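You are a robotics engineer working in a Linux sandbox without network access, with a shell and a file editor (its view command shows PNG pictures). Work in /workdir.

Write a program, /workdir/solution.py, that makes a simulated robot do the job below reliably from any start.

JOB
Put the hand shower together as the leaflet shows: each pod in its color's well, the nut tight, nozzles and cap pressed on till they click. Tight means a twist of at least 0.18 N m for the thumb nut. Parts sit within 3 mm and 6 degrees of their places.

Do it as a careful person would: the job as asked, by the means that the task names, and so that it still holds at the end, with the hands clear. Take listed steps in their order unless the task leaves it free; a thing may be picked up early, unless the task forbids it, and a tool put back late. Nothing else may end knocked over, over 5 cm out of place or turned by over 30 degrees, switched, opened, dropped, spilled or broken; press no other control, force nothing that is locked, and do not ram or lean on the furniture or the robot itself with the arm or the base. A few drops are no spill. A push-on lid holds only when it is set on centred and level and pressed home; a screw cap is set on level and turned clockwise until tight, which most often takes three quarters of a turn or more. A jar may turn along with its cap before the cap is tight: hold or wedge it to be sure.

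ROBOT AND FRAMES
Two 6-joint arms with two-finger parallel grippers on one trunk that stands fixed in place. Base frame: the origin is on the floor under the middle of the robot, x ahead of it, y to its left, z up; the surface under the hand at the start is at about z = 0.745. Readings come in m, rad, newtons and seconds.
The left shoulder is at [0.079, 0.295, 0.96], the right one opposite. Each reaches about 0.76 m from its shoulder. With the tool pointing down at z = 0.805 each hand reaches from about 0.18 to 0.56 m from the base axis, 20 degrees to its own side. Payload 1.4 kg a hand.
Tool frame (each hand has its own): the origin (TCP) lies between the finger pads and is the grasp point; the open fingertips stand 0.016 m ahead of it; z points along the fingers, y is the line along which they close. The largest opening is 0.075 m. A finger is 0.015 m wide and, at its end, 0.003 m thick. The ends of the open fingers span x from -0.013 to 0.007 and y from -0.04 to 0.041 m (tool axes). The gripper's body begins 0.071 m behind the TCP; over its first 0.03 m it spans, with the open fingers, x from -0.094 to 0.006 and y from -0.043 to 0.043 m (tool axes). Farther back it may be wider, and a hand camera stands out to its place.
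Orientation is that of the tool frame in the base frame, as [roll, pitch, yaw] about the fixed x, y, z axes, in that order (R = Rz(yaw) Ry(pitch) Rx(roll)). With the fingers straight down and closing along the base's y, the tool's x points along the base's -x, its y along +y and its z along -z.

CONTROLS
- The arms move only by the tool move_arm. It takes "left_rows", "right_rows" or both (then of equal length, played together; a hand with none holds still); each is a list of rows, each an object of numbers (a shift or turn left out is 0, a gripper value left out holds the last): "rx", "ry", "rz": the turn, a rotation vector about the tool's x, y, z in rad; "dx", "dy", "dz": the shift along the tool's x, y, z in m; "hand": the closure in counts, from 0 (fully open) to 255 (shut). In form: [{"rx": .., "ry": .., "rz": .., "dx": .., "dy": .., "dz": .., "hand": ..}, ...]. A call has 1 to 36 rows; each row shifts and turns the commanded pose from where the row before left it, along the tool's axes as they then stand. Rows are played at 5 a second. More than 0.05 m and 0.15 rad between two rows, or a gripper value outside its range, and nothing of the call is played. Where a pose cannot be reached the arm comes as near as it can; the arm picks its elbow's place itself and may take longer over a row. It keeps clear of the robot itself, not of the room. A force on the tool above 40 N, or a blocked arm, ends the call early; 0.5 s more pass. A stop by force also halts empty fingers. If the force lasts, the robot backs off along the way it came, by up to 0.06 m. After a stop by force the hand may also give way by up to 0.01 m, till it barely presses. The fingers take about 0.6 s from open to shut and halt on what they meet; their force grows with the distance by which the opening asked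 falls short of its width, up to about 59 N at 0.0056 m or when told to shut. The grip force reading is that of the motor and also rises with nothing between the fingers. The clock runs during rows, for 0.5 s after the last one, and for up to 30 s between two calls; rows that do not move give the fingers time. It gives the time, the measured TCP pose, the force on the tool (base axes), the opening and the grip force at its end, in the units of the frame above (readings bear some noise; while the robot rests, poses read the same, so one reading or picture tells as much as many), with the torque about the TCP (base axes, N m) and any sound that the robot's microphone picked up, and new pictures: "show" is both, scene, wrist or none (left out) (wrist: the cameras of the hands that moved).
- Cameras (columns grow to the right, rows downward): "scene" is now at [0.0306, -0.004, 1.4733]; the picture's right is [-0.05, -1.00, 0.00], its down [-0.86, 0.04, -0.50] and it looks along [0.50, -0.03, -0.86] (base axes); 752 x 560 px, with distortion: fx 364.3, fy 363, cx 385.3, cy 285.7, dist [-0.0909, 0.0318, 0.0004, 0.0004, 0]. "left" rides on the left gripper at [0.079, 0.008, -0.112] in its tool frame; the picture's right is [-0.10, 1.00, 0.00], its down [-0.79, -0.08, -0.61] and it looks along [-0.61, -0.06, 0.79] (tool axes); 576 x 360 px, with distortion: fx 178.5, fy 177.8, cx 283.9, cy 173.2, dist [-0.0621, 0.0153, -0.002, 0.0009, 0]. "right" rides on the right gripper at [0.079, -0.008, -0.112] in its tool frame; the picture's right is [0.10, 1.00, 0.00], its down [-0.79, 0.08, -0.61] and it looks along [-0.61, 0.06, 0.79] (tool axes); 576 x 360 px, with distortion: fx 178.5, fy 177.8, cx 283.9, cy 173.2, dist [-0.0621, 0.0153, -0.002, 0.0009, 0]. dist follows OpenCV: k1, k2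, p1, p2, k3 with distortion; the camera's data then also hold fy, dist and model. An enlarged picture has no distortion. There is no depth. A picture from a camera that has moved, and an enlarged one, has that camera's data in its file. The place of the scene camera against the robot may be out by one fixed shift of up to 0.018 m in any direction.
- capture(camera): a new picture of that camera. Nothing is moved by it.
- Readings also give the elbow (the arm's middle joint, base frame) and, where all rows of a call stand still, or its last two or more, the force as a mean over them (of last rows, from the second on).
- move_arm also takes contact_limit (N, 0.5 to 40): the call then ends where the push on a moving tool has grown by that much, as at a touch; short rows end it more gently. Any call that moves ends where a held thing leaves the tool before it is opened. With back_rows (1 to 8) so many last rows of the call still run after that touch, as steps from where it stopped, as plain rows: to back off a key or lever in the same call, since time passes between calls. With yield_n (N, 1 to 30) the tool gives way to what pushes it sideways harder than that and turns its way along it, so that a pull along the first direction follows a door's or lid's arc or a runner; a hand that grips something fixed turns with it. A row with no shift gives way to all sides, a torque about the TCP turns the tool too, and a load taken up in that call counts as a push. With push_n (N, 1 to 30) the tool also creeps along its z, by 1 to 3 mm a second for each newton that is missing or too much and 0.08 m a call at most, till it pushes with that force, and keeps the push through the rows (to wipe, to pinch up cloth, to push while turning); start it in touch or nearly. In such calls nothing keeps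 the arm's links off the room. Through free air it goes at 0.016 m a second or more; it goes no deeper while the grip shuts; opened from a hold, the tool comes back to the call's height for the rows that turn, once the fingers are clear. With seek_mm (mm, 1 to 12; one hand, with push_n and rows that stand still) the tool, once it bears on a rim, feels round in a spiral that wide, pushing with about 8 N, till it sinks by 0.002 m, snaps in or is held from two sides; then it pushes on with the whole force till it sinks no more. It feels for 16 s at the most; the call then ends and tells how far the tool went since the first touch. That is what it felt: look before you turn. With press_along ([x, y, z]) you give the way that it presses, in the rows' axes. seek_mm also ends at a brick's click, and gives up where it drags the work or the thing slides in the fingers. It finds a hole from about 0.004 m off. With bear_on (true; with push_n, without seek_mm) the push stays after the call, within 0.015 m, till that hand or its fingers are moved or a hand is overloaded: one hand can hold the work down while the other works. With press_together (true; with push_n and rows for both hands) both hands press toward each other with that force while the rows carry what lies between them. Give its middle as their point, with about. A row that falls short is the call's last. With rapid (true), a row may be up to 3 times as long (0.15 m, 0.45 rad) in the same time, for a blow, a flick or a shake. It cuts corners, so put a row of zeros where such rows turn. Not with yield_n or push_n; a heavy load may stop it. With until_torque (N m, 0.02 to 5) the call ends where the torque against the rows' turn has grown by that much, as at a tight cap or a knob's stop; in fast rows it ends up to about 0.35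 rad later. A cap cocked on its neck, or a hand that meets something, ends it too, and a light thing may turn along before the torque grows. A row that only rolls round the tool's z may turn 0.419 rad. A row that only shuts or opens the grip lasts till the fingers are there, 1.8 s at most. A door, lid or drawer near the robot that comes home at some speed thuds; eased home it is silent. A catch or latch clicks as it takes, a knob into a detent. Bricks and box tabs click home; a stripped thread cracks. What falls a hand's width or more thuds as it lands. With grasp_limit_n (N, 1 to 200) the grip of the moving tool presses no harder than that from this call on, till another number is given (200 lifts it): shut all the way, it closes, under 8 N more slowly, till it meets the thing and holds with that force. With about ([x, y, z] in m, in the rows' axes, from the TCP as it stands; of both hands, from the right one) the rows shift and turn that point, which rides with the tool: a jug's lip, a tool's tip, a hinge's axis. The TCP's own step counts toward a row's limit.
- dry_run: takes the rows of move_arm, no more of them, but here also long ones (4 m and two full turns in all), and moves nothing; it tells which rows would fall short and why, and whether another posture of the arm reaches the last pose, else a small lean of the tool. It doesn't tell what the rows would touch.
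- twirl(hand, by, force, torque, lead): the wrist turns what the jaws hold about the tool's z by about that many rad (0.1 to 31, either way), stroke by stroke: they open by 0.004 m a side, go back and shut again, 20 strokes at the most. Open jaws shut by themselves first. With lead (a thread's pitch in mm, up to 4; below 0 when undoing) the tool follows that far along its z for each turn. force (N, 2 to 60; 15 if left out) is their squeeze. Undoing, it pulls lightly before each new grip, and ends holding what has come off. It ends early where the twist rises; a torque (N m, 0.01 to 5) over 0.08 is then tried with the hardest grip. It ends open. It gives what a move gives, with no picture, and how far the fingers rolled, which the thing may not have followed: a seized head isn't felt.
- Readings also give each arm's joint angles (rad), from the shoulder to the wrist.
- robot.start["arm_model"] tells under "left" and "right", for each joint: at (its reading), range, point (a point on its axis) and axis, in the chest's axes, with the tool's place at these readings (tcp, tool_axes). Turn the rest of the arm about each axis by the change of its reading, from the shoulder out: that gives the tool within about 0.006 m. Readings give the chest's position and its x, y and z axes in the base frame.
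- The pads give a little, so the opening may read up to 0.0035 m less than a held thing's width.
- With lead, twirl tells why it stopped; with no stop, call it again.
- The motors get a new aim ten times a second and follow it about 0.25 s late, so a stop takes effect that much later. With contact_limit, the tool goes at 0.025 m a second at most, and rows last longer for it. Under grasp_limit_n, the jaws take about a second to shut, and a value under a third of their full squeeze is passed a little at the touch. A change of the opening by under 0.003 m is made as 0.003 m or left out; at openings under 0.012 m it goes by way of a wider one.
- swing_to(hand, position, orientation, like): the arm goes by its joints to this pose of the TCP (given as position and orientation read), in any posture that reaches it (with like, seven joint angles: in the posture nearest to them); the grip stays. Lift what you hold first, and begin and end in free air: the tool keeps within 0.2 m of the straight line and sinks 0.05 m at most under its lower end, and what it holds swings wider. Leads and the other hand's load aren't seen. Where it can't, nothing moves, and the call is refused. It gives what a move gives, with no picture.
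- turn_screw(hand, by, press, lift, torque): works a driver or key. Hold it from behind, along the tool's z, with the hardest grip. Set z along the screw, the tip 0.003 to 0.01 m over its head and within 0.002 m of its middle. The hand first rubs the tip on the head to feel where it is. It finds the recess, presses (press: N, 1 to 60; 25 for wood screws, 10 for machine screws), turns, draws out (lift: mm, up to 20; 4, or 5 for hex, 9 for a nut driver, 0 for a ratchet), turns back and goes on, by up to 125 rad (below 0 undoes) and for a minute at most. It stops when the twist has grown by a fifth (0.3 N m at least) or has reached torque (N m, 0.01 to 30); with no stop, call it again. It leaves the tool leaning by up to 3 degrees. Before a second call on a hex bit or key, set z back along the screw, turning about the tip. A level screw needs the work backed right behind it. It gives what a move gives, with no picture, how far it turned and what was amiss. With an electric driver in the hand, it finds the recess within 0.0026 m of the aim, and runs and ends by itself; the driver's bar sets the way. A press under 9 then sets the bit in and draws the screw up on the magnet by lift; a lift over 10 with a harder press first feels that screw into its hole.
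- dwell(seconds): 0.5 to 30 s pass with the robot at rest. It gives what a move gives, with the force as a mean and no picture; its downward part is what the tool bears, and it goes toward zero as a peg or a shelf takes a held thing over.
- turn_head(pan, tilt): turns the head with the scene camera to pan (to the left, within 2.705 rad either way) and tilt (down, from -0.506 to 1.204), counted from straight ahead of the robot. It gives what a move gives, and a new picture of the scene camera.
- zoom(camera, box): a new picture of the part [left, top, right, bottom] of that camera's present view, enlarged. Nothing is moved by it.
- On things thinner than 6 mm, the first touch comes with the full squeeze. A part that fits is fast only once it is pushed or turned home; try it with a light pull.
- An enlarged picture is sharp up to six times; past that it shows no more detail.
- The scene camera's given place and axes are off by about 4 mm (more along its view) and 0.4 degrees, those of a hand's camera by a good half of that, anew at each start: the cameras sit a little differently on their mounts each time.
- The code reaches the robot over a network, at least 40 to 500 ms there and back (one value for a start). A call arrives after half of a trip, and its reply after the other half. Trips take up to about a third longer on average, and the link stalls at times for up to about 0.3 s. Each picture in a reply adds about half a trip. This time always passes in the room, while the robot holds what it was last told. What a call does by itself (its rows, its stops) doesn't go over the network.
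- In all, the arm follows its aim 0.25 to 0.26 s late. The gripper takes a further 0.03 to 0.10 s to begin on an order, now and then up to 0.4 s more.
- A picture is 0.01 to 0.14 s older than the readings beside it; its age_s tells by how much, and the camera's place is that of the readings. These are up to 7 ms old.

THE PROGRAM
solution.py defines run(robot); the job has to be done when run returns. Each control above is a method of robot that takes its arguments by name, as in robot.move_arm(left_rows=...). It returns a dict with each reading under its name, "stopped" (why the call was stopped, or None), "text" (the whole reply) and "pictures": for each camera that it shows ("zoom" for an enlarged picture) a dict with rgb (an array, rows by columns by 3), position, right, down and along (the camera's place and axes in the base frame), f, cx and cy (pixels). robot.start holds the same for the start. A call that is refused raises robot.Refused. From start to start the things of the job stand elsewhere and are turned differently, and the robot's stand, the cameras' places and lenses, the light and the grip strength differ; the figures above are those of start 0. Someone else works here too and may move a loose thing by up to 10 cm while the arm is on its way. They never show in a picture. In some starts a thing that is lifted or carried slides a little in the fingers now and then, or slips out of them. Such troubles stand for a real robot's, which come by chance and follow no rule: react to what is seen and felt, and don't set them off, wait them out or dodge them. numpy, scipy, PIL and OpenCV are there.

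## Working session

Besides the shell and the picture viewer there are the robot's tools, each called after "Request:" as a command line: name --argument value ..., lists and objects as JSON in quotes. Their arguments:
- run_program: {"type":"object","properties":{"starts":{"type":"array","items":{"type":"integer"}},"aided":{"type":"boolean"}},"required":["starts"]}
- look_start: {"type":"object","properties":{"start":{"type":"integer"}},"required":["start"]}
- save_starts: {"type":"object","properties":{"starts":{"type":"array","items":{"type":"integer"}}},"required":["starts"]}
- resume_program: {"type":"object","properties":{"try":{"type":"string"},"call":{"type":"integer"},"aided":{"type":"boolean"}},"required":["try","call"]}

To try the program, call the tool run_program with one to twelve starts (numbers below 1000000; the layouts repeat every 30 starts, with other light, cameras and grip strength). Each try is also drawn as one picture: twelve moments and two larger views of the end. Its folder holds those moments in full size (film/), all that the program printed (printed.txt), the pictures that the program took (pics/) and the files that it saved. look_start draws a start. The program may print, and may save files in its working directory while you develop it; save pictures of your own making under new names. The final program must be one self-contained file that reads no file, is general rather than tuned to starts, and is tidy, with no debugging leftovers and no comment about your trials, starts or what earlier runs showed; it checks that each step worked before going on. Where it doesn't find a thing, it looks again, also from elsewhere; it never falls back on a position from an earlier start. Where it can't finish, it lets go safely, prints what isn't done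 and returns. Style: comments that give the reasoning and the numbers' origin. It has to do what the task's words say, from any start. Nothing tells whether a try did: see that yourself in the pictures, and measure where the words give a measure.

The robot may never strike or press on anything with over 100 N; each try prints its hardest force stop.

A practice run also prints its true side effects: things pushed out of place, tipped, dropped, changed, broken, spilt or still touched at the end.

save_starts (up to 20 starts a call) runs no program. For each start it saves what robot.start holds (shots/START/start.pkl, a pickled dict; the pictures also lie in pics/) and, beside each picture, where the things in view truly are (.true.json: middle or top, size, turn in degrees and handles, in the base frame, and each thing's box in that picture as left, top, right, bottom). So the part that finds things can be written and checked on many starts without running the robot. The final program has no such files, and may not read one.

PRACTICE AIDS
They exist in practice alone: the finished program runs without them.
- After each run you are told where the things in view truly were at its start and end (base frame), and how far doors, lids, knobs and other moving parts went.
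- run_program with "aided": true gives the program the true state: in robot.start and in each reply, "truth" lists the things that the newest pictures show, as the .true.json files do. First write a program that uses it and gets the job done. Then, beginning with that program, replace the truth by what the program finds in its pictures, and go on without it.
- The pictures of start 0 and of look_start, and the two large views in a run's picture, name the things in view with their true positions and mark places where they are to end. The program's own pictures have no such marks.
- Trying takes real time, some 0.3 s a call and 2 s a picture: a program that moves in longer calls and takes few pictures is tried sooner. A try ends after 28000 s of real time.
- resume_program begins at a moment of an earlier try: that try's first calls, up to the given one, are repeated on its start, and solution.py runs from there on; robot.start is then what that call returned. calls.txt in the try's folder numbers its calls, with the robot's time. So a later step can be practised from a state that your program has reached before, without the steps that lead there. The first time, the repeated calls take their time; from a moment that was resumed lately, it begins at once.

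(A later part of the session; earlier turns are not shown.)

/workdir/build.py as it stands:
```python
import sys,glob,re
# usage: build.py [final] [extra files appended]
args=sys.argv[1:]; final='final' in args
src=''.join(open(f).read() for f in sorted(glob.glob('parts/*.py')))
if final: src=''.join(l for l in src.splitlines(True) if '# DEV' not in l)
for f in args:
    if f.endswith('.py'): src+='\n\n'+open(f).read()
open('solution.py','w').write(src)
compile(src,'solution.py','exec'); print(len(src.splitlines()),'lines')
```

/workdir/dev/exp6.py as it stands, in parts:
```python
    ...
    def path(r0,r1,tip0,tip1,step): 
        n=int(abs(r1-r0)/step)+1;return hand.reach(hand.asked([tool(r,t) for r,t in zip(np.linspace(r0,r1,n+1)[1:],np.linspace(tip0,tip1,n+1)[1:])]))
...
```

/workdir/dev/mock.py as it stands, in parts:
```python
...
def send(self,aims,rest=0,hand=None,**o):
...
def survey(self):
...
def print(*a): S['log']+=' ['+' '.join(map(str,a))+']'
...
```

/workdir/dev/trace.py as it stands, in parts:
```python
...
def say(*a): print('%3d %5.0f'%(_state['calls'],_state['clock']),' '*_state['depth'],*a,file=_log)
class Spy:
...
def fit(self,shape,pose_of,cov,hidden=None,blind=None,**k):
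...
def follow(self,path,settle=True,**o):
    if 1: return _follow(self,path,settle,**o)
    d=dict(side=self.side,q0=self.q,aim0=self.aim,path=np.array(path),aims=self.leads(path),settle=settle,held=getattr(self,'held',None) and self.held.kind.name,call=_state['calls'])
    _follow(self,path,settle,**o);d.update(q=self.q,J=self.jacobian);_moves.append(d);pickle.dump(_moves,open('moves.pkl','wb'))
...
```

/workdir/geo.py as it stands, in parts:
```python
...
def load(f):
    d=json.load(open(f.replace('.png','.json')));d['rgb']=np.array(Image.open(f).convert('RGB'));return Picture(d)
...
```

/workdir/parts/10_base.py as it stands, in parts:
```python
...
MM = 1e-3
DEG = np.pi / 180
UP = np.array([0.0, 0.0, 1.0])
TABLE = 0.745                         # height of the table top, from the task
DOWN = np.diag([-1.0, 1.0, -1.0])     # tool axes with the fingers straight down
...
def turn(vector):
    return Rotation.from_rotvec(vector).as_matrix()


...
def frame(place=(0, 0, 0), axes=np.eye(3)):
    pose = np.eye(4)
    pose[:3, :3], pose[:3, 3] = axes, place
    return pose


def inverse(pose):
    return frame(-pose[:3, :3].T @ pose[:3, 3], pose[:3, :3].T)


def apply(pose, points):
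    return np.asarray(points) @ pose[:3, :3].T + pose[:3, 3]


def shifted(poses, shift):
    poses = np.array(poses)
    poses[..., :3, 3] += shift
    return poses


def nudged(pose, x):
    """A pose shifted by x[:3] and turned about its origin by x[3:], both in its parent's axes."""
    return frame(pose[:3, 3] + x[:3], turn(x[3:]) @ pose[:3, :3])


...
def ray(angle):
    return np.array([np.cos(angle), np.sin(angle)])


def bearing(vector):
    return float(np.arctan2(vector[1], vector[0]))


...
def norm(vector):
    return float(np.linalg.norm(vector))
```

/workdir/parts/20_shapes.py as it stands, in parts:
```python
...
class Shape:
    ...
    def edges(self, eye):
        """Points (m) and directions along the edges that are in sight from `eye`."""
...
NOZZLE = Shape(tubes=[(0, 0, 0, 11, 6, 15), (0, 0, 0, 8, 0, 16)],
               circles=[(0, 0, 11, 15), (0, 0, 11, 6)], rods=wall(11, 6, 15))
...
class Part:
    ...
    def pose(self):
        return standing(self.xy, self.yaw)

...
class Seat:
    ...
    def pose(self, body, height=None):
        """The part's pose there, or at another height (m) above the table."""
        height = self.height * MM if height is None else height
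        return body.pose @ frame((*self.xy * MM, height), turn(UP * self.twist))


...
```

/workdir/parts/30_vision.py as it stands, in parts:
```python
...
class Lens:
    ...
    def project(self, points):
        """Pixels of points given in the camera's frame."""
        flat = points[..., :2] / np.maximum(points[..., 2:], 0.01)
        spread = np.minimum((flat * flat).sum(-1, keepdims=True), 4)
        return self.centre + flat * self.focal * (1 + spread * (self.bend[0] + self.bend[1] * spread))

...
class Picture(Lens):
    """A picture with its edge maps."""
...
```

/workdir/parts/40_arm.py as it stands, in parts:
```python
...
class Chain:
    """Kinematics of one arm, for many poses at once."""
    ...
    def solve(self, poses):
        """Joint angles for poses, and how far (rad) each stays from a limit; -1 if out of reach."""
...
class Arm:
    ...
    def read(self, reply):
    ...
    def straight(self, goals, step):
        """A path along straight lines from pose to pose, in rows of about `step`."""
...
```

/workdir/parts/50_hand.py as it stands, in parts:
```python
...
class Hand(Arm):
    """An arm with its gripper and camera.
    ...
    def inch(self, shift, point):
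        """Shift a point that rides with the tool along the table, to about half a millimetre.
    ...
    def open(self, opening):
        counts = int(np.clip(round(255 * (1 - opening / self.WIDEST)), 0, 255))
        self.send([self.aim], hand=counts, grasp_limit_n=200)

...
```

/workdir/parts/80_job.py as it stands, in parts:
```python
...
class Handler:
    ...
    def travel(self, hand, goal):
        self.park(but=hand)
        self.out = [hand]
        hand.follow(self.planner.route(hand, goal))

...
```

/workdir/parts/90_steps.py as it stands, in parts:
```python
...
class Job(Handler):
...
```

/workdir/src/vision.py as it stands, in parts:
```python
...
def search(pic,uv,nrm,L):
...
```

View /workdir/v/a.png

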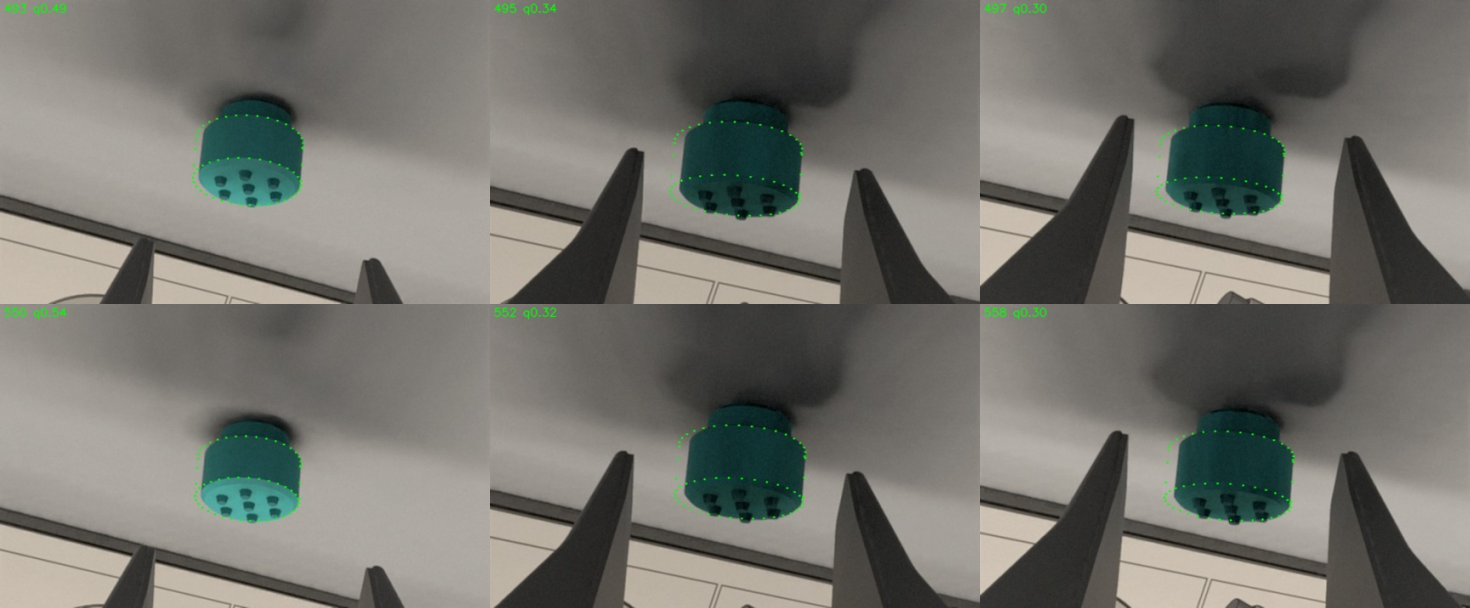

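```bash
cd /workdir && cat > dev/c2.py <<'E'
import glob,pickle,sys,re
exec(''.join(open(f).read() for f in sorted(glob.glob('/workdir/parts/*.py'))))
np.set_printoptions(precision=1,suppress=True,linewidth=200)
for f in sys.argv[1:]:
    p=pickle.load(open(f,'rb'));r=p['rec'][0]
    pic=Picture(dict(rgb=p['rgb'],position=[0,0,0],right=[1,0,0],down=[0,1,0],along=[0,0,1],f=p['f'][0],fy=p['f'][1],cx=p['c'][0],cy=p['c'][1]))
    h=r['hand'];T=r['T'];print(f,'q',r['q'],'sig',np.sqrt(np.diag(r['cov']))*[1e3,1e3,1/DEG,1e3,1e3,1e3,1/DEG,1/DEG],'dist',norm(T[:3,3])*1e3,norm(r['T0'][:3,3])*1e3)
    m=pic.fit(NOZZLE,lambda x:nudged(T,x),np.diag([6*MM]*3+[2*DEG]*3)**2,starts=8)
    T2=nudged(T,m.x);C=h['true']@h['mount']
    print('  free q%.2f'%m.quality,'dist',norm(T2[:3,3])*1e3,'base shift',C[:3,:3]@m.x[:3]*1e3,C[:3,:3]@m.x[3:]/DEG, 'cam',C[:3,3]*1e3)
    if p['truth']: print([(np.array(t['centre'])*1e3,t.get('size')) for t in p['truth'] if 'nozzle' in t['name']])
E
./py dev/c2.py runs/020_start103/fit/{493,495,497,550,552,558}.pkl; grep "measure" runs/020_start103/log.txt | sed -n '1p;$p' | cut -c1-200; grep -n "approach\|measure" runs/020_start103/log.txt | sed -n '1,200p' | awk '/approach/{h=$4; p=$0; getline; print h, $0}' | cut -c1-180
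```

```text
runs/020_start103/fit/493.pkl q 0.4915549942874621 sig [5.  5.  2.3 5.1 5.1 2.8 0.7 0.7] dist 192.00885344709886 201.5619001658196
  free q0.59 dist 202.5238855594478 base shift [ 8.9  3.6 -4.3] [ 1.8 -0.8  0. ] cam [ 513.3 -190.9  838.9]
[(array([389., -23., 801.]), [0.022, 0.022, 0.017]), (array([ 682., -262.,  754.]), [0.022, 0.022, 0.017]), (array([ 669., -140.,  754.]), [0.022, 0.022, 0.017]), (array([349.,   6., 802.]), [0.022, 0.022, 0.017])]
runs/020_start103/fit/495.pkl q 0.34016477847369214 sig [2.5 2.5 1.5 3.8 3.7 1.3 0.4 0.5] dist 158.63275166313343 160.6025551624158
  free q0.46 dist 170.38686972475492 base shift [10.4  4.3 -3.7] [ 2.1 -3.6  0. ] cam [ 537.4 -184.6  806.2]
[(array([389., -23., 801.]), [0.022, 0.022, 0.017]), (array([ 682., -262.,  754.]), [0.022, 0.022, 0.017]), (array([ 669., -140.,  754.]), [0.022, 0.022, 0.017]), (array([349.,   6., 802.]), [0.022, 0.022, 0.017])]
runs/020_start103/fit/497.pkl q 0.3046802486689391 sig [2.5 2.5 1.5 2.2 2.2 0.8 0.3 0.4] dist 162.61160738822548 163.4526086379789
  free q0.42 dist 175.8892719520123 base shift [11.5  4.7 -4.8] [1. 1. 0.] cam [ 532.7 -185.5  803.8]
[(array([389., -23., 801.]), [0.022, 0.022, 0.017]), (array([ 682., -262.,  754.]), [0.022, 0.022, 0.017]), (array([ 669., -140.,  754.]), [0.022, 0.022, 0.017]), (array([349.,   6., 802.]), [0.022, 0.022, 0.017])]
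runs/020_start103/fit/550.pkl q 0.536390640223971 sig [5.  5.  2.3 2.4 2.4 1.5 0.4 0.4] dist 198.76651139929737 200.67950390582715
  free q0.60 dist 210.44603330796878 base shift [10.   3.9 -4.7] [ 1.5 -0.8 -0. ] cam [ 513.7 -189.2  838.6]
[(array([389., -23., 801.]), [0.022, 0.022, 0.017]), (array([ 682., -262.,  754.]), [0.022, 0.022, 0.017]), (array([ 669., -140.,  754.]), [0.022, 0.022, 0.017]), (array([349.,   6., 802.]), [0.022, 0.022, 0.017])]
runs/020_start103/fit/552.pkl q 0.3238972509405535 sig [2.5 2.5 1.5 2.7 2.7 1.3 0.4 0.4] dist 159.60946170762608 161.0647750645912
  free q0.41 dist 172.8528073800583 base shift [11.4  4.8 -4.9] [ 1.2 -0.1  0. ] cam [ 540.7 -183.1  806.9]
[(array([389., -23., 801.]), [0.022, 0.022, 0.017]), (array([ 682., -262.,  754.]), [0.022, 0.022, 0.017]), (array([ 669., -140.,  754.]), [0.022, 0.022, 0.017]), (array([349.,   6., 802.]), [0.022, 0.022, 0.017])]
runs/020_start103/fit/558.pkl q 0.3049109275796385 sig [2.5 2.5 1.5 1.4 1.3 0.5 0.3 0.3] dist 161.28973888075714 161.18645663759062
  free q0.42 dist 174.9182825414035 base shift [11.8  4.8 -5. ] [0.8 1.  0. ] cam [ 538.4 -183.6  804.4]
[(array([389., -23., 801.]), [0.022, 0.022, 0.017]), (array([ 682., -262.,  754.]), [0.022, 0.022, 0.017]), (array([ 669., -140.,  754.]), [0.022, 0.022, 0.017]), (array([349.,   6., 802.]), [0.022, 0.022, 0.017])]
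 14    25    measure body q0.59 n1492 dx [-1.7 -0.6 -2.3 12.0  4.4  0.0 -0.8 -1.6] at [560.6 -51.0] 273.2 err [12.0  4.4  0.0 -0.8 -1.6]
603  1081     measure nozzle q0.30 n111 dx [-0.0 -0.4  0.0 -0.0  0.2  0.2  0.0 -0.0] at [ 683.1 -138.3] 0.0 err [25.8  6.1 -4.4 -0.9 -0.8]
approach 8: 14    25    measure body q0.59 n1492 dx [-1.7 -0.6 -2.3 12.0  4.4  0.0 -0.8 -1.6] at [560.6 -51.0] 273.2 err [12.0  4.4  0.0 -0.8 -1.6]
approach 14: 17    30      measure orange pod q0.77 n158 dx [-0.2 -0.2 -0.0  0.3  0.2 -1.4 -0.1  0.5] at [446.0   0.6] -0.0 err [12.2  4.5 -1.3 -0.9 -1.1]
approach 33: 34    54      measure thumb nut q0.54 n226 dx [-0.2 -1.2 -0.0  0.1  0.4  0.0  0.1  0.1] at [396.4 -74.8] -0.0 err [13.1  4.7 -0.5 -0.7 -0.6]
approach 50: 51    78     measure body q0.60 n1459 dx [ 1.3 -0.9 -0.3 -0.4  0.3  2.0 -0.0 -0.8] at [561.9 -51.9] 272.9 err [12.8  5.0 -0.7 -0.8 -1.4]
approach 70: 71   113     measure white pod q0.73 n150 dx [-0.7 -2.7  0.0  1.8  7.3 -2.0  3.2  0.3] at [359.5 230.5] -0.0 err [13.8 11.6 -2.0  3.2  0.3]
approach 105: 95   147     measure black pod q0.49 n158 dx [ 0.6  2.1  0.0 -0.0 -0.1  0.6  0.0  0.0] at [482.7 123.8] 0.0 err [17.1 18.9 -7.2  5.4  0.3]
left 119:111   175     measure black pod q0.73 n158 dx [ 1.1  0.4  0.0 -0.1 -0.0  3.2  0.1  0.1] at [483.2 122.1] 0.0 err [17.0 18.9 -3.9  5.5  0.4]
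right 167:143   228     measure orange pod q0.77 n158 dx [-0.9  0.3 -0.0  1.1 -0.4  0.4 -0.0  0.6] at [ 454.6 -122.7] -0.0 err [13.6  3.7 -0.4 -0.3 -0.9]
left 205:169   273     measure spacer ring q0.62 n454 dx [ 3.8  6.4  0.0 -1.9 -3.3  1.1 -0.6 -0.5] at [608.3 184.3] -0.0 err [16.1 17.7 -5.8  4.8  0.1]
left 252:199   323     measure spreader plate q0.82 n293 dx [ 0.2  8.3  0.0 -0.1 -2.1  4.4 -0.4 -0.5] at [550.8 352.4] 0.0 err [15.7 14.7 -3.1  5.0  0.3]
left 305:235   381     measure rotor q0.73 n392 dx [ 0.8 -3.7  0.0 -0.6  2.9  3.6 -0.2 -0.1] at [362.9 108.7] 0.0 err [15.6 18.5 -4.5  4.6  0.6]
right 377:280   465     measure face plate q0.60 n535 dx [-1.3 -0.2 -2.4  1.4  0.2  1.8  0.1  1.0] at [ 584.5 -367.0] 68.3 err [14.0  3.2 -0.7 -0.8  0.3]
right 419:311   513     measure thumb nut q0.47 n226 dx [-1.9 -1.7 -0.0  0.6  0.5 -0.5  0.0  0.0] at [ 472.4 -202.8] -0.0 err [12.4  2.0 -3.4 -1.0 -0.3]
right 517:417   767     measure nozzle q0.73 n111 dx [-1.1 -0.4 -0.0  0.1  0.0 -0.4 -0.0  0.1] at [ 433.3 -293.7] -0.0 err [12.3  2.9 -2.4 -1.3 -1.0]
left 553:441   808      measure nozzle q0.49 n112 dx [ -1.3   0.5  -0.0   1.0  -0.4 -11.8   0.4  -0.4] at [683.6  34.3] -0.0 err [ 18.0  16.6 -20.1   5.7   0.6]
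left 576:464   841     measure nozzle q0.84 n110 dx [ 1.0 -1.5  0.0 -1.5  2.3 12.0 -1.3 -0.2] at [468.8 144.1] -0.0 err [14.9 19.0 -6.3  5.0  0.2]
right 619:493   892      measure nozzle q0.49 n111 dx [-4.7 -1.9 -0.0  4.8  1.9 -1.6  0.2 -0.2] at [ 678.9 -139.6] -0.0 err [19.6  3.7 -5.4 -1.5 -0.4]
right 640:514   930      measure nozzle q0.52 n111 dx [-3.3 -0.6  0.0  0.7  0.2 -0.5 -0.1 -0.1] at [ 680.3 -138.3] 0.0 err [22.0  5.2 -5.2 -1.4 -0.5]
right 658:532   961      measure nozzle q0.50 n112 dx [-1.2  0.2  0.0  0.3  0.0 -0.6 -0.0 -0.1] at [ 682.3 -137.6] 0.0 err [22.9  5.5 -5.1 -1.3 -0.5]
right 676:550   994      measure nozzle q0.54 n111 dx [-1.1 -0.6  0.0  0.3  0.2 -1.0 -0.0 -0.1] at [ 682.4 -138.3] 0.0 err [24.2  5.7 -5.5 -1.3 -0.7]
right 700:574  1033      measure nozzle q0.51 n111 dx [-0.2 -0.3  0.0  0.1  0.1 -0.6  0.0 -0.0] at [ 683.4 -138.0] 0.0 err [25.3  5.9 -5.4 -1.1 -0.7]
right 725:599  1076      measure nozzle q0.52 n111 dx [ 0.2 -0.3  0.0  0.0  0.1 -1.3 -0.1 -0.1] at [ 683.8 -138.0] 0.0 err [25.3  6.0 -5.1 -1.1 -0.8]
```

```bash
cd /workdir && cat > dev/c3.py <<'E'
import glob,pickle,sys,re
exec(''.join(open(f).read() for f in sorted(glob.glob('/workdir/parts/*.py'))))
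np.set_printoptions(precision=2,suppress=True,linewidth=200)
st=pickle.load(open('/workdir/runs/020_start90/ck_408.pkl','rb'))['start']
c=Chain(st,'left');print(c.limits.T,c.hub,c.point)
for f in (411,413,415,417,419,423,443,445):
    h=pickle.load(open('/workdir/runs/020_start90/fit/%d.pkl'%f,'rb'))['rec'][0]['hand']
    q,room=c.solve(shifted(h['true'],[-.003,-.010,.007]));print(f,q,room, c.solve(shifted(h['true'],[-.003,-.010,.067])))
E
./py dev/c3.py; sed -n '409,416p;446,449p' runs/020_start90/calls.txt | cut -c1-250; sed -n 490,494p runs/020_start107/calls.txt | cut -c1-250
```

```text
[[-2.58 -1.54  0.03 -1.54  0.03 -2.06]
 [ 3.02  2.06  3.05  1.54  3.11  2.06]] [0.06 0.3 ] [[0.06 0.3  0.92]
 [0.08 0.29 0.96]
 [0.14 0.28 1.22]
 [0.38 0.2  1.21]
 [0.42 0.19 1.14]
 [0.38 0.2  1.11]]
411 [[ 0.98  1.    1.02  1.13  1.57 -0.47]] [0.41] (array([[ 0.98,  0.96,  0.85,  1.33,  1.57, -0.47]]), array([0.2]))
413 [[ 0.99  1.05  1.06  1.04  1.57 -0.46]] [0.5] (array([[ 0.99,  0.98,  0.94,  1.22,  1.57, -0.46]]), array([0.32]))
415 [[ 1.    1.04  1.12  1.    1.57 -0.47]] [0.54] (array([[ 1.  ,  0.96,  1.03,  1.17,  1.57, -0.47]]), array([0.36]))
417 [[ 0.99  1.06  1.01  1.06  1.57 -0.46]] [0.48] (array([[ 0.99,  1.  ,  0.87,  1.25,  1.57, -0.46]]), array([0.28]))
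419 [[ 1.    1.02  1.14  0.98  1.57 -0.47]] [0.56] (array([[ 1.  ,  0.94,  1.04,  1.16,  1.57, -0.47]]), array([0.38]))
423 [[ 1.    0.98  1.04  1.13  1.57 -0.47]] [0.41] (array([[ 1.  ,  0.94,  0.87,  1.34,  1.57, -0.47]]), array([0.2]))
443 [[ 0.94  1.12  0.78  1.24  1.56 -0.  ]] [0.3] (array([[ 0.94,  1.14,  0.51,  1.5 ,  1.56, -0.  ]]), array([0.04]))
445 [[0.95 1.15 0.87 1.13 1.56 0.01]] [0.41] (array([[0.95, 1.1 , 0.73, 1.32, 1.56, 0.01]]), array([0.21]))
409 731.2 s move_arm
410 732.2 s move_arm
411 732.3 s zoom
412 734.8 s move_arm
413 734.9 s zoom
414 737.0 s move_arm
415 737.1 s zoom
416 739.2 s move_arm
446 790.1 s move_arm
447 791.5 s move_arm
448 793.5 s move_arm
449 800.8 s move_arm
490 870.4 s move_arm
491 870.4 s zoom
492 873.8 s move_arm
493 875.5 s move_arm
494 877.7 s move_arm
```

```bash
cd /workdir && cat > dev/c4.py <<'E'
import glob,re,numpy as np
np.set_printoptions(precision=1,suppress=True,linewidth=200,floatmode='fixed')
V=lambda s:np.array(s.split(),float)
for d in sorted(glob.glob('/workdir/runs/020_*')):
    L=open(d+'/log.txt').read().splitlines();print(d[-8:]);cur=None;last=None;dips=[]
    for l in L:
        m=re.search(r'take (\w+) ([\w ]+)@\[(.*?)\] \((.*?),(.*?),',l)
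        if m:
            hub=np.array([60,300 if m[1]=='left' else -300]);o=V(m[3])-hub;r=np.linalg.norm(o);o/=r;R=np.array([[*o,0],[-o[1],o[0],0],[0,0,1]]);cur='%s %-8s r%d t%2d '%(m[1][0],m[2][:8],r,float(m[5])*57.3)
        t=re.search(r'tcp\[(.*?)\]',l);t=t and V(t[1])
        m=re.search(r'move to \[(.*?)\]',l)
        if m and cur: cur+=' M%s'%(R@(t-V(m[1])))
        m=re.search(r'inch \[(.*?)\]',l)
        if m and cur: cur+=' I%s'%(R@(t-last-np.r_[V(m[1]),0]))
        if ' shut ' in l and cur: print(cur,l.split()[-1]);cur=None
        m=re.search(r'dip ([\d.]+)',l)
        if m: dips.append('%.0f:%+.1f(F%s)'%(float(m[1])*1e3,last[2]-t[2]-float(m[1])*1e3,re.search(r'F\[(.*?)\]',l)[1].split()[-1]))
        if t is not None: last=t
    print('dips',*dips)
E
./py dev/c4.py | cut -c1-190
```

```text
start103
r orange p r489 t 0  M[ 1.8 -0.9  1.8] I[-0.4 -1.3 -0.1] 26.6
r thumb nu r405 t 0  M[ 0.5  1.7 -0.8] I[-0.1  0.3  0.0] 26.2
r body     r559 t24  M[-0.9  1.4  0.8] I[1.9 0.2 3.9] 7.8
l white po r307 t 0  M[-1.3  0.7 -0.6] I[-0.3  2.8 -0.5] 26.8
l black po r458 t 0  M[-0.5 -0.1  1.7] M[-0.1 -1.1  1.4] 26.6
r orange p r433 t 0  M[ 0.8 -1.0  1.2] 26.6
l spacer r r558 t 0  M[-0.5 -1.9 -0.3] I[ 5.9 -0.2  6.2] 7.8
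l spreader r492 t 0  M[ 0.5 -0.8  2.5] M[ 1.4 -1.4  3.8] M[ 1.6 -1.2  4.1] M[-5.1 -0.7 -4.0] I[2.0 0.1 0.7] 18.4
l rotor    r355 t 0  M[ 0.1  1.9 -0.3] M[-0.7  1.7 -1.3] I[ 0.3 -0.4 -0.3] 44.8
r face pla r530 t 0  M[ 1.9 -0.2  1.0] 24.5
r thumb nu r425 t 0  M[0.1 0.5 0.4] 26.2
r nozzle   r374 t 0  M[-0.3  1.5  0.3] 19.8
l nozzle   r679 t40  M[-0.0  6.0 -2.0] M[-2.3  5.9 -4.9] M[1.8 3.6 4.1] M[-0.1  2.6 -1.7] I[ 2.3 -0.6  5.8] 19.8
l nozzle   r436 t 0  M[-3.3  3.3 -3.5] M[-0.1  2.9 -0.2] I[-0.4  0.6  0.4] 19.8
r nozzle   r644 t40  M[0.9 1.1 1.4] M[-1.4  1.8 -0.7] I[-1.7  0.6  0.7] 0.0
r nozzle   r644 t40  M[ 1.1 -0.3  1.8] M[-0.6 -0.3 -1.0] M[ 1.0 -0.2 -0.1] M[-0.0  0.2  0.2] 0.0
r nozzle   r644 t40  M[ 0.5 -0.0  1.7] M[-1.4  1.0  0.8] M[0.9 0.6 1.5] M[-2.4  0.5  0.0] I[-2.2  0.2  1.6] 0.0
r nozzle   r644 t40  M[1.6 0.8 1.2] M[-0.6  1.0  1.1] I[-1.8 -0.2  0.5] 0.2
dips 12:-1.4(F0.9) 13:-1.4(F1.0) 11:-2.5(F2.3) 12:-1.2(F0.7) 9:-3.8(F0.5) 10:-4.5(F-0.2) 13:-1.0(F0.7) 8:-4.7(F1.5) 12:-2.3(F1.2) 11:-5.1(F2.0) 9:-4.7(F2.4)
start107
r body     r416 t 0  M[-0.3 -0.0  1.1] I[0.4 0.0 0.7] 7.8
r white po r621 t32  M[ 0.1 -0.8  2.6] M[ 2.2 -1.0  7.8] M[ 2.0 -0.1  0.8] M[2.2 0.3 5.2] 26.5
l white po r436 t 0  M[ 1.4  0.8 -0.2] I[-1.0  2.1  0.4] 26.6
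r black po r321 t 0  M[ 0.6 -1.1  0.2] 26.6
l orange p r384 t 0  M[-0.5 -0.8 -0.3] I[-2.3 -2.6  0.4] 26.6
l spacer r r541 t 0  M[-1.3 -0.4 -0.7] M[ 0.2 -1.2 -0.3] I[ 0.5  0.0 -0.1] 8.8
l spreader r476 t 0  M[0.5 0.6 1.4] M[1.0 2.0 2.3] M[-0.6  2.0 -1.5] M[2.8 1.3 2.6] I[-2.2 -0.1 -0.5] 18.0
l rotor    r436 t 0  M[-0.7  0.5  1.1] I[1.1 2.0 0.3] 44.9
r face pla r373 t 0  M[-2.3  1.9 -2.0] M[-1.6  1.9 -0.7] 24.7
r face pla r370 t 0  M[0.2 2.2 0.4] M[0.9 1.9 0.3] 24.6
r thumb nu r452 t 0  M[-0.6  0.4  1.4] 26.5
l nozzle   r287 t 0  M[ 0.1 -0.7 -0.1] 19.8
l nozzle   r439 t 0  M[ 1.9 -1.5  1.1] I[-2.4 -0.2  2.4] 0.5
l nozzle   r439 t 0  M[1.6 0.6 2.3] M[2.8 0.7 1.5] I[-2.9  1.2  1.6] 19.7
r nozzle   r234 t 0  M[-1.7 -0.2 -1.3] I[0.7 0.5 0.6] 19.7
r nozzle   r518 t 0  M[ 0.1 -0.1 -0.4] I[-0.5 -1.5  0.0] 19.6
r cap      r322 t 0  M[ 0.4 -0.5 -1.4] I[ 0.9 -1.5  0.3] 23.8
dips 10:-3.9(F5.1) 11:+1.3(F1.7) 14:-1.8(F2.2) 12:-3.1(F2.8) 11:-0.9(F2.6) 13:+0.0(F0.6) 11:+0.9(F1.2) 9:+3.1(F0.1) 14:-6.8(F3.0) 8:+0.6(F-0.1) 12:-2.6(F2.7) 14:-4.2(F5.1) 10:-4.4(F5.1) 12:-
_start90
r body     r532 t16  M[5.0 3.1 6.3] M[2.4 1.5 1.8] M[-0.8 -0.1  1.3] M[1.3 0.1 1.2] I[-0.4 -0.2 -0.8] 7.7
l white po r377 t 0  M[0.3 0.2 0.7] 26.6
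l black po r361 t 0  M[-1.1 -0.2 -0.7] I[ 1.7 -1.1  1.6] 26.6
l orange p r297 t 0  M[-2.0 -1.5  0.1] I[ 1.8 -0.3  0.5] 26.6
l spacer r r546 t 0  M[-0.3 -3.0  3.0] M[ 1.0 -3.7  4.4] M[ 0.5 -0.9  1.8] 8.0
l spacer r r544 t 0  M[ 1.3 -0.1  4.6] M[0.9 0.6 0.3] M[-2.8 -0.9 -3.4] M[2.8 0.3 1.8] I[2.2 0.4 2.4] 7.7
l spreader r583 t24  M[ 3.2 -2.9  5.9] M[ 4.6 -2.6  9.2] M[ 1.3 -2.9  4.3] 18.5
l spreader r434 t 0  M[ 0.7 -2.5  1.4] M[ 0.6 -4.1  0.5] I[-1.7  0.1  0.0] 18.5
l rotor    r345 t 0  M[ 0.4 -2.9  1.7] M[-0.3 -3.2  0.0] I[-1.1 -1.7  0.5] 45.8
r face pla r377 t 0  M[ 1.5 -2.9 -0.9] I[-0.4 -0.2  1.0] 24.8
l thumb nu r470 t 0  M[0.2 0.7 0.8] I[-0.6  0.7  3.0] 26.9
l nozzle   r437 t 0  M[ 6.0 -0.7  2.1] M[-0.6 -1.6 -7.9] M[10.0  0.3  3.1] M[ 6.2 -1.6 -0.5] I[-5.8  0.9  0.1] 19.9
l nozzle   r452 t 0  M[ 4.1 -1.6 -0.9] I[-11.1   0.7  -0.3] 17.1
dips 16:-2.8(F1.1) 10:-1.9(F0.6) 13:-2.7(F1.5) 11:-2.6(F0.9) 12:+1.6(F-0.1) 12:+0.8(F0.3) 8:-6.4(F3.9) 9:+6.0(F0.6) 10:-0.3(F1.7)
_start91
r black po r399 t 0  M[1.0 1.0 0.0] 26.7
l orange p r327 t 0  M[-1.9  0.7 -1.0] I[-0.8  1.0 -0.3] 26.7
r body     r502 t16  M[-1.3  1.2  0.2] I[2.2 1.0 2.3] 7.8
l white po r382 t 0  M[-2.0  1.3 -0.9] I[-1.2 -0.1  1.0] 26.7
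r black po r417 t 0  M[-0.7 -0.5 -0.3] I[-0.8  0.4 -0.2] 26.7
l orange p r384 t 0  M[-0.1 -1.2  0.0] 26.7
l spacer r r463 t 0  M[-0.5 -0.8  1.7] M[-0.9 -0.1  1.4] I[-0.8 -1.5  0.2] 8.6
l spreader r485 t 0  M[ 1.9 -0.2  0.1] I[-1.9  2.2 -0.4] 18.2
l rotor    r312 t 0  M[-1.2 -1.3 -0.9] 46.1
r face pla r302 t 0  M[-2.7 -0.8 -0.2] I[-1.7 -0.4  0.1] 25.0
r thumb nu r466 t 0  M[-2.8  1.6  0.6] I[ 4.0  0.7 -0.9] 26.4
r nozzle   r286 t 0  M[-0.3 -0.4 -1.6] M[-2.8 -0.3 -2.7] M[-2.7 -1.2 -2.0] 19.8
l nozzle   r313 t 0  M[ 0.1 -0.2 -1.8] M[ 0.4 -1.9 -0.1] 19.8
r nozzle   r362 t 0  M[-1.9  0.1 -1.5] M[ 0.2  0.5 -2.5] 19.8
r nozzle   r572 t24  M[-1.1  0.5  1.1] I[0.2 0.4 1.1] 19.5
r nozzle   r433 t 0  M[-0.1  0.5  1.0] 19.4
r cap      r339 t 0  M[ 0.4 -0.5 -2.7] M[ 0.8  1.0 -1.9] I[-0.5  0.4  0.2] 23.7
dips 12:-3.4(F1.1) 12:-4.0(F5.5) 11:-1.8(F3.0) 14:-3.2(F1.4) 13:-3.8(F1.2) 11:-0.8(F0.2) 16:-0.0(F0.2) 10:-0.5(F0.0) 11:-2.2(F2.2) 12:-5.2(F4.7) 12:-5.7(F2.4) 12:-5.8(F4.5) 12:-5.7(F4.8) 10:
_start93
l thumb nu r322 t 0  M[-0.7 -1.0 -0.3] 26.6
l body     r565 t24  M[ 0.5 -4.1  3.9] M[ 1.2 -3.0  2.8] 8.0
l white po r392 t 0  M[ 0.0 -1.2  1.2] 26.6
dips 12:-1.9(F1.7)
_start96
l nozzle   r483 t 0  M[ 1.3 -0.4  3.3] M[-1.5  0.2  0.5] I[1.1 0.0 1.3] 19.3
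r body     r569 t24  M[0.6 0.1 1.1] 7.8
dips
```

```bash
cd /workdir && cat > dev/e20.py <<'E'
def run(robot):
    job=Job(Spy(robot));h=job.hands[0];job.survey()
    def rep(tag,path=None):
        raw=np.array(h.reply['left_joint angles'])[Chain.JOINTS]
        say(tag,'tcp',(h.pose[:3,3]-[0,0,TABLE])*1e3,'q',h.q*1e3,'aim-q',(h.aim-h.q)*1e3,'q-raw',(h.q-raw)*1e3,'' if path is None else 'err %s'%((h.q-path[-1])*1e3))
    for xy,yaw in (((0.325,-0.072),-0.94),((0.36,0.10),-0.6),((0.5,0.45),0.3)):
        G=frame((*xy,TABLE+0.05),turn(UP*yaw)@DOWN)
        job.travel(h,shifted(G,UP*0.03));rep('travel')
        out=np.r_[ray(bearing(np.array(xy)-h.hub)),0]
        for d in (0,-0.004,0.004,-0.006):
            p=h.straight([shifted(G,UP*0.012),shifted(G,out*d)],8*MM);h.follow(p);rep('move %.0f'%(d*1e3),p)
            h.send([h.aim],rest=4);rep('  rest')
            h.inch(-0.003*out[:2],Hand.TIP);rep('  inch')
E
python3 build.py dev/trace.py dev/e20.py
```

```text
1900 lines
```

Request:
run_program --starts '[90]'

```text
start 90: the program ran to its end; ended at 120 s after 58 calls; force stops 0; side effects: none; picture: runs/021_start90/film.png
truly, at the start (base frame, m): hand shower body middle [0.51, -0.078, 0.783], turned -82.0 degrees; white filter pod middle [0.305, 0.011, 0.758], turned -67.0 degrees; black filter pod middle [0.409, 0.202, 0.758], turned 65.0 degrees; orange filter pod middle [0.331, 0.173, 0.758], turned 130.0 degrees; spacer ring middle [0.6, 0.205, 0.754], turned 47.0 degrees; spreader plate middle [0.655, 0.383, 0.754], turned -4.0 degrees; rotor middle [0.378, 0.436, 0.752], turned -178.0 degrees; face plate middle [0.427, -0.378, 0.76], turned -101.0 degrees; spray nozzle middle [0.325, -0.051, 0.754], turned 175.0 degrees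; spray nozzle middle [0.339, -0.186, 0.754], turned 107.0 degrees; spray nozzle middle [0.289, -0.168, 0.754], turned 170.0 degrees; spray nozzle middle [0.65, -0.096, 0.754], turned 117.0 degrees; thumb nut middle [0.307, -0.102, 0.754], turned -84.0 degrees; center cap middle [0.68, -0.296, 0.752], turned -70.0 degrees; glass shade middle [0.37, -0.645, 0.775], turned -73.0 degrees; glass shade middle [0.545, -0.585, 0.775], turned -90.0 degrees
truly, at the end (base frame, m): hand shower body middle [0.51, -0.078, 0.783], turned -82.0 degrees; white filter pod middle [0.305, 0.011, 0.758], turned -67.0 degrees; black filter pod middle [0.409, 0.202, 0.758], turned 65.0 degrees; orange filter pod middle [0.331, 0.173, 0.758], turned 130.0 degrees; spacer ring middle [0.6, 0.205, 0.754], turned 47.0 degrees; spreader plate middle [0.655, 0.383, 0.754], turned -4.0 degrees; rotor middle [0.378, 0.436, 0.752], turned -178.0 degrees; face plate middle [0.427, -0.378, 0.76], turned -101.0 degrees; spray nozzle middle [0.325, -0.051, 0.754], turned 175.0 degrees; spray nozzle middle [0.339, -0.186, 0.754], turned 107.0 degrees; spray nozzle middle [0.289, -0.168, 0.754], turned 170.0 degrees; spray nozzle middle [0.65, -0.096, 0.754], turned 117.0 degrees; thumb nut middle [0.307, -0.102, 0.754], turned -84.0 degrees; center cap middle [0.68, -0.296, 0.752], turned -70.0 degrees; glass shade middle [0.37, -0.645, 0.775], turned -73.0 degrees
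```

```bash
cd /workdir && grep "q \[" runs/021_start90/log.txt | cut -c10-230 | sed 's/q-raw.*\] err/err/; s/q-raw.*//'
```

```text
  travel tcp [320.4 -69.2  74.2] q [ 951.0 1055.1  880.6 1222.9 1558.5   13.7] aim-q [  1.1  -2.4 -31.5  11.2  12.3  -2.1] 
  move 0 tcp [324.4 -72.8  51.9] q [ 952.0 1071.4  934.4 1128.0 1567.1    8.7] aim-q [  0.0   8.7 -17.7  11.2   3.7   2.8] err [  1.0 -11.7  13.7  -9.7  -3.7  -2.3]
    rest tcp [324.3 -72.8  51.9] q [ 952.2 1071.0  935.0 1127.7 1567.1    8.9] aim-q [ -0.1   9.0 -18.3  11.5   3.7   2.7] 
    inch tcp [325.7 -74.7  56.2] q [ 952.9 1072.9  913.3 1142.6 1569.2    8.6] aim-q [-0.8  7.2  3.4 -1.7 -2.0  3.0] 
  move -4 tcp [321.5 -68.5  47.6] q [ 951.9 1065.5  965.5 1115.7 1569.1   14.6] aim-q [ 0.2 -8.4 -4.3  1.9  1.7 -3.0] err [ 0.8  5.4  0.3 -0.4 -1.7  3.5]
    rest tcp [321.7 -68.4  47.6] q [ 951.4 1065.7  965.2 1115.9 1569.1   14.2] aim-q [ 0.6 -8.5 -4.0  1.8  1.7 -2.6] 
    inch tcp [320.1 -64.7  46.6] q [ 950.8 1067.3  969.1 1126.3 1572.6   14.1] aim-q [  1.2 -10.2  -7.9   2.8  -3.5  -2.5] 
  move 4 tcp [326.9 -75.5  52.3] q [ 952.6 1092.8  891.2 1149.7 1572.8   13.3] aim-q [ -0.5  11.7 -22.1  12.6  -1.9  -1.7] err [  1.5 -14.7  18.1 -11.1   1.9   2.2]
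    rest tcp [327.0 -75.7  52.4] q [ 952.7 1092.5  891.2 1149.1 1572.8   12.5] aim-q [ -0.7  12.0 -22.0  13.2  -2.0  -0.9] 
    inch tcp [329.1 -78.4  58.5] q [ 953.7 1095.4  859.7 1169.7 1576.3   12.9] aim-q [-1.6  9.0  9.5 -7.4 -3.6 -1.3] 
  move -6 tcp [320.8 -64.2  47.2] q [ 949.9 1049.5  998.8 1102.0 1574.2   10.1] aim-q [  2.1  -3.4 -16.3   5.4  -3.3   1.4] err [-1.1  0.4 12.3 -3.9  3.3 -0.9]
    rest tcp [320.9 -64.3  47.3] q [ 949.8 1048.8  999.6 1100.9 1574.2   11.0] aim-q [  2.3  -2.7 -17.1   6.5  -3.4   0.6] 
    inch tcp [319.6 -63.3  48.0] q [ 951.6 1048.9  997.8 1109.6 1576.1   10.8] aim-q [  0.5  -2.8 -15.3   4.6  -1.9   0.8] 
  travel tcp [360.0 100.8  79.2] q [ 589.6  638.1 1614.0  894.5 1574.2  -12.2] aim-q [ 1.0 -7.5 -0.9 -2.3 -3.4  2.4] 
  move 0 tcp [359.4 100.2  51.3] q [ 590.3  683.3 1660.2  798.2 1572.7   -4.9] aim-q [ 0.3  1.3 -5.7 -1.4 -1.9 -4.9] err [ 0.7 -4.3  1.7  2.9  1.9  5.4]
    rest tcp [359.4 100.2  51.3] q [ 590.3  683.3 1660.2  798.2 1572.7   -4.9] aim-q [ 0.3  1.3 -5.7 -1.4 -1.9 -4.9] 
    inch tcp [357.2 101.9  51.4] q [ 589.9  682.8 1662.8  806.2 1572.7   -5.4] aim-q [ 0.8  1.9 -8.3  5.3 -0.1 -4.4] 
  move -4 tcp [354.4 104.4  50.4] q [ 588.9  669.5 1690.1  788.6 1572.7   -9.4] aim-q [  1.8   2.0 -12.4  -1.9  -1.9  -0.4] err [-0.8 -5.0  8.4  3.4  1.9  0.9]
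    rest tcp [354.5 104.3  50.5] q [ 589.0  669.8 1689.2  789.3 1572.7   -9.3] aim-q [  1.7   1.8 -11.5  -2.5  -1.9  -0.5] 
    inch tcp [353.0 106.1  51.9] q [ 588.9  669.3 1686.0  804.0 1576.3  -10.4] aim-q [ 1.8  2.3 -8.3 -1.4 -3.6  0.6] 
  move 4 tcp [363.6  98.6  51.0] q [ 589.0  698.0 1635.5  807.7 1574.2  -11.3] aim-q [ 1.6 -0.1 -4.6 -0.6 -3.4  1.4] err [-0.6 -2.9  0.6  2.1  3.4 -0.9]
    rest tcp [363.6  98.7  51.0] q [ 588.7  696.9 1637.2  806.1 1574.2  -10.6] aim-q [ 1.9  1.0 -6.3  1.0 -3.4  0.8] 
    inch tcp [360.9 100.0  51.6] q [ 590.7  697.9 1635.6  820.2 1576.3   -9.6] aim-q [-0.0  0.1 -4.7 -0.9 -2.1 -0.2] 
  move -6 tcp [352.8 105.9  48.0] q [ 588.0  669.9 1701.2  780.1 1572.7  -10.3] aim-q [  2.7  -4.9 -12.0   1.7  -1.9   0.5] err [-1.7  1.9  8.0 -0.2  1.9  0.0]
    rest tcp [353.1 105.7  48.0] q [ 588.0  670.2 1700.5  779.5 1572.7  -10.3] aim-q [  2.7  -5.2 -11.3   2.2  -1.9   0.5] 
    inch tcp [351.0 106.5  48.7] q [ 590.8  670.0 1699.7  790.0 1575.8   -9.5] aim-q [ -0.1  -5.0 -10.5   2.8  -3.0  -0.3] 
  travel tcp [501.9 451.8  86.6] q [-327.7 1097.3  744.0 1283.3 1570.8  -32.8] aim-q [ 2.7 12.2 -4.4  3.5 -0.0  7.4] 
  move 0 tcp [499.8 450.8  54.0] q [-327.6 1117.9  835.5 1180.8 1571.1  -25.8] aim-q [  2.7  12.5 -17.0   6.3  -0.3   0.4] err [ -1.7 -15.5  13.0  -4.8   0.3   0.1]
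    rest tcp [499.7 451.0  54.1] q [-328.1 1118.5  834.1 1182.1 1571.1  -26.3] aim-q [  3.1  12.0 -15.7   4.9  -0.3   0.8] 
    inch tcp [497.9 450.7  55.2] q [-328.1 1121.9  824.8 1198.0 1572.7  -26.3] aim-q [ 3.2  8.6 -6.4 -2.7 -1.6  0.9] 
  move -4 tcp [493.8 448.6  47.3] q [-328.0 1110.1  880.6 1160.1 1569.2  -25.7] aim-q [  3.1  -5.9 -10.9   2.0   1.6   0.3] err [-2.1  2.9  6.9 -0.5 -1.6  0.2]
    rest tcp [493.8 449.0  47.4] q [-328.8 1110.8  878.8 1161.1 1569.2  -26.4] aim-q [ 3.8 -6.6 -9.2  1.0  1.6  1.0] 
    inch tcp [490.5 448.0  47.3] q [-327.7 1110.3  882.9 1171.0 1573.0  -25.9] aim-q [  2.7  -6.0 -13.3   3.3  -3.8   0.5] 
  move 4 tcp [503.7 452.9  51.9] q [-328.7 1151.3  778.7 1204.7 1572.6  -25.8] aim-q [  3.7   7.7 -16.3   9.9  -1.8   0.4] err [ -2.7 -10.7  12.3  -8.4   1.8   0.1]
    rest tcp [503.6 452.9  51.9] q [-328.7 1150.6  780.1 1204.0 1572.6  -25.9] aim-q [  3.7   8.4 -17.7  10.5  -1.8   0.5] 
    inch tcp [502.6 452.3  52.8] q [-328.2 1148.6  781.0 1209.1 1572.6  -26.3] aim-q [  3.2  10.4 -18.6   8.2  -0.0   0.9] 
  move -6 tcp [492.7 447.9  48.7] q [-326.7 1094.6  904.4 1147.7 1570.7  -26.4] aim-q [  1.8  -2.8 -10.6   2.6   0.1   1.0] err [-0.8 -0.2  6.6 -1.1 -0.1 -0.5]
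    rest tcp [492.8 448.0  48.8] q [-326.9 1095.3  902.8 1148.7 1570.7  -26.5] aim-q [ 1.9 -3.4 -8.9  1.6  0.1  1.1] 
    inch tcp [492.0 447.9  52.0] q [-326.5 1092.1  896.6 1161.5 1572.8  -26.1] aim-q [ 1.5 -0.3 -2.8  0.5 -2.2  0.8] 
```

```bash
cd /workdir && cat runs/020_start*/log.txt | grep TEXT | cut -c10-260 | sed 's/[0-9.]\+/N/g; s/^ *//' | sort | uniq -c | sort -rn | head -20; grep -n "travel left\|STOPPED" runs/020_start90/log.txt | sed 's/foot.*//; s/ F\[.*//' | cut -c1-110
```

```text
     17 TEXT move_arm ['stopped in row N (right hand): the torque grew by the amount asked; the commanded pose is now the measured one'] ['stopped', 'text', 'stopped in row N (right hand)', 'truth', 'pictures']
     12 TEXT move_arm ['heard: snap'] ['stopped', 'text', 'heard', 'truth', 'pictures']
      1 TEXT move_arm ['stopped in row N (left hand): the held thing left the tool; the commanded pose is now the measured one'] ['stopped', 'text', 'stopped in row N (left hand)', 'truth', 'pictures']
36: 39    68     travel left to [306.3  13.2  57.5] tcp[302.7  14.4  54.8]
44: 49    79   travel left to [418.8  31.7 116.6] tcp[417.2  31.9 119.6] 
71: 64    99     travel left to [409.6 205.5  57.5] tcp[409.7 205.5  56.3]
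79: 73   112   travel left to [377.0  43.7 116.6] tcp[374.5  40.7 116.8] 
110: 90   136     travel left to [331.0 175.8  57.5] tcp[327.1 178.9  55.7]
118: 99   150   travel left to [378.7  -7.6 116.8] tcp[377.4  -8.4 118.9] 
141:113   174     travel left to [554.6 232.6  57.5] tcp[557.1 230.1  59.1]
150:123   186     STOPPED stopped in row 6 (left hand): the held thing left the tool; the commanded pose is no
163:136   210     travel left to [552.3 232.6  57.5] tcp[553.2 232.2  56.9]
177:151   233   travel left to [415.6  69.1 116.3] tcp[413.5  70.9 114.4] 
205:166   255      travel left to [625.9 385.9  55.7] tcp[626.5 384.6  55.4]
220:180   278      travel left to [606.2 435.6  56.6] tcp[610.3 433.1  60.9]
232:192   292     travel left to [479.3 383.7  67.1] tcp[479.5 383.7  66.6] 
240:200   302     travel left to [487.2 385.5  57.5] tcp[488.8 384.7  59.1]
250:211   320   travel left to [392.5  24.0 108.6] tcp[393.8  21.7 107.9] 
273:224   339     travel left to [377.0 441.0  57.5] tcp[373.8 438.1  55.2]
283:235   357   travel left to [390.2  21.3 106.4] tcp[389.6  19.3 107.7] 
370:296   462     travel left to [ 309.2 -100.3   57.5] tcp[ 308.7 -100.7   60.1]
378:305   476   travel left to [393.6  21.2 107.2] tcp[395.3  22.2 106.5] 
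415:326   508   travel left to [391.9  23.1 117.5] tcp[393.9  22.6 119.5]
481:409   731     travel left to [325.5 -49.4  57.5] tcp[326.5 -51.7  56.7]
500:425   754    travel left to [319.4 -48.8  73.9] tcp[320.8 -53.2  72.5] 
511:441   783     travel left to [333.8 -61.8  57.5] tcp[333.9 -66.1  58.1]
```

```bash
cd /workdir && cat > dev/c5.py <<'E'
import glob,pickle,sys,re
exec(''.join(open(f).read() for f in sorted(glob.glob('/workdir/parts/*.py'))))
np.set_printoptions(precision=1,suppress=True,linewidth=200)
ims=[]
SH=eval(sys.argv[1])
for f in sys.argv[2:]:
    p=pickle.load(open(f,'rb'));r=p['rec'][0]
    pic=Picture(dict(rgb=p['rgb'],position=[0,0,0],right=[1,0,0],down=[0,1,0],along=[0,0,1],f=p['f'][0],fy=p['f'][1],cx=p['c'][0],cy=p['c'][1]))
    h=r['hand'];T=r['T']
    m=pic.fit(SH,lambda x:nudged(T,x),np.diag([6*MM]*3+[.5*DEG]*3)**2,starts=8)
    T2=nudged(T,m.x);print(f,'q%.2f'%m.quality,norm(T2[:3,3])*1e3,norm(r['T0'][:3,3])*1e3)
    c=pic.project(apply(T2,[0,0,.008]));k=4;x0,y0=(c-(70,65)).astype(int)
    im=cv2.resize(np.clip(255*(p['rgb']/160.)**0.55,0,255).astype(np.uint8)[y0:y0+130,x0:x0+140],None,fx=k,fy=k,interpolation=cv2.INTER_CUBIC)
    P,D=SH.edges(inverse(T2)[:3,3])
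    for u in pic.project(apply(T2,P)): cv2.circle(im,tuple(np.round((u-(x0,y0)+.5)*k-.5).astype(int).tolist()),1,(255,255,0),-1)
    ims.append(im)
cv2.imwrite('/workdir/v/a.png',np.hstack(ims)[...,::-1])
E
./py dev/c5.py NOZZLE runs/020_start103/fit/{493,497,441}.pkl
```

```text
runs/020_start103/fit/493.pkl q0.50 190.0993280835612 201.5619001658196
runs/020_start103/fit/497.pkl q0.37 176.05813238222407 163.4526086379789
runs/020_start103/fit/441.pkl q0.50 185.28574793740404 192.92547574556534
```

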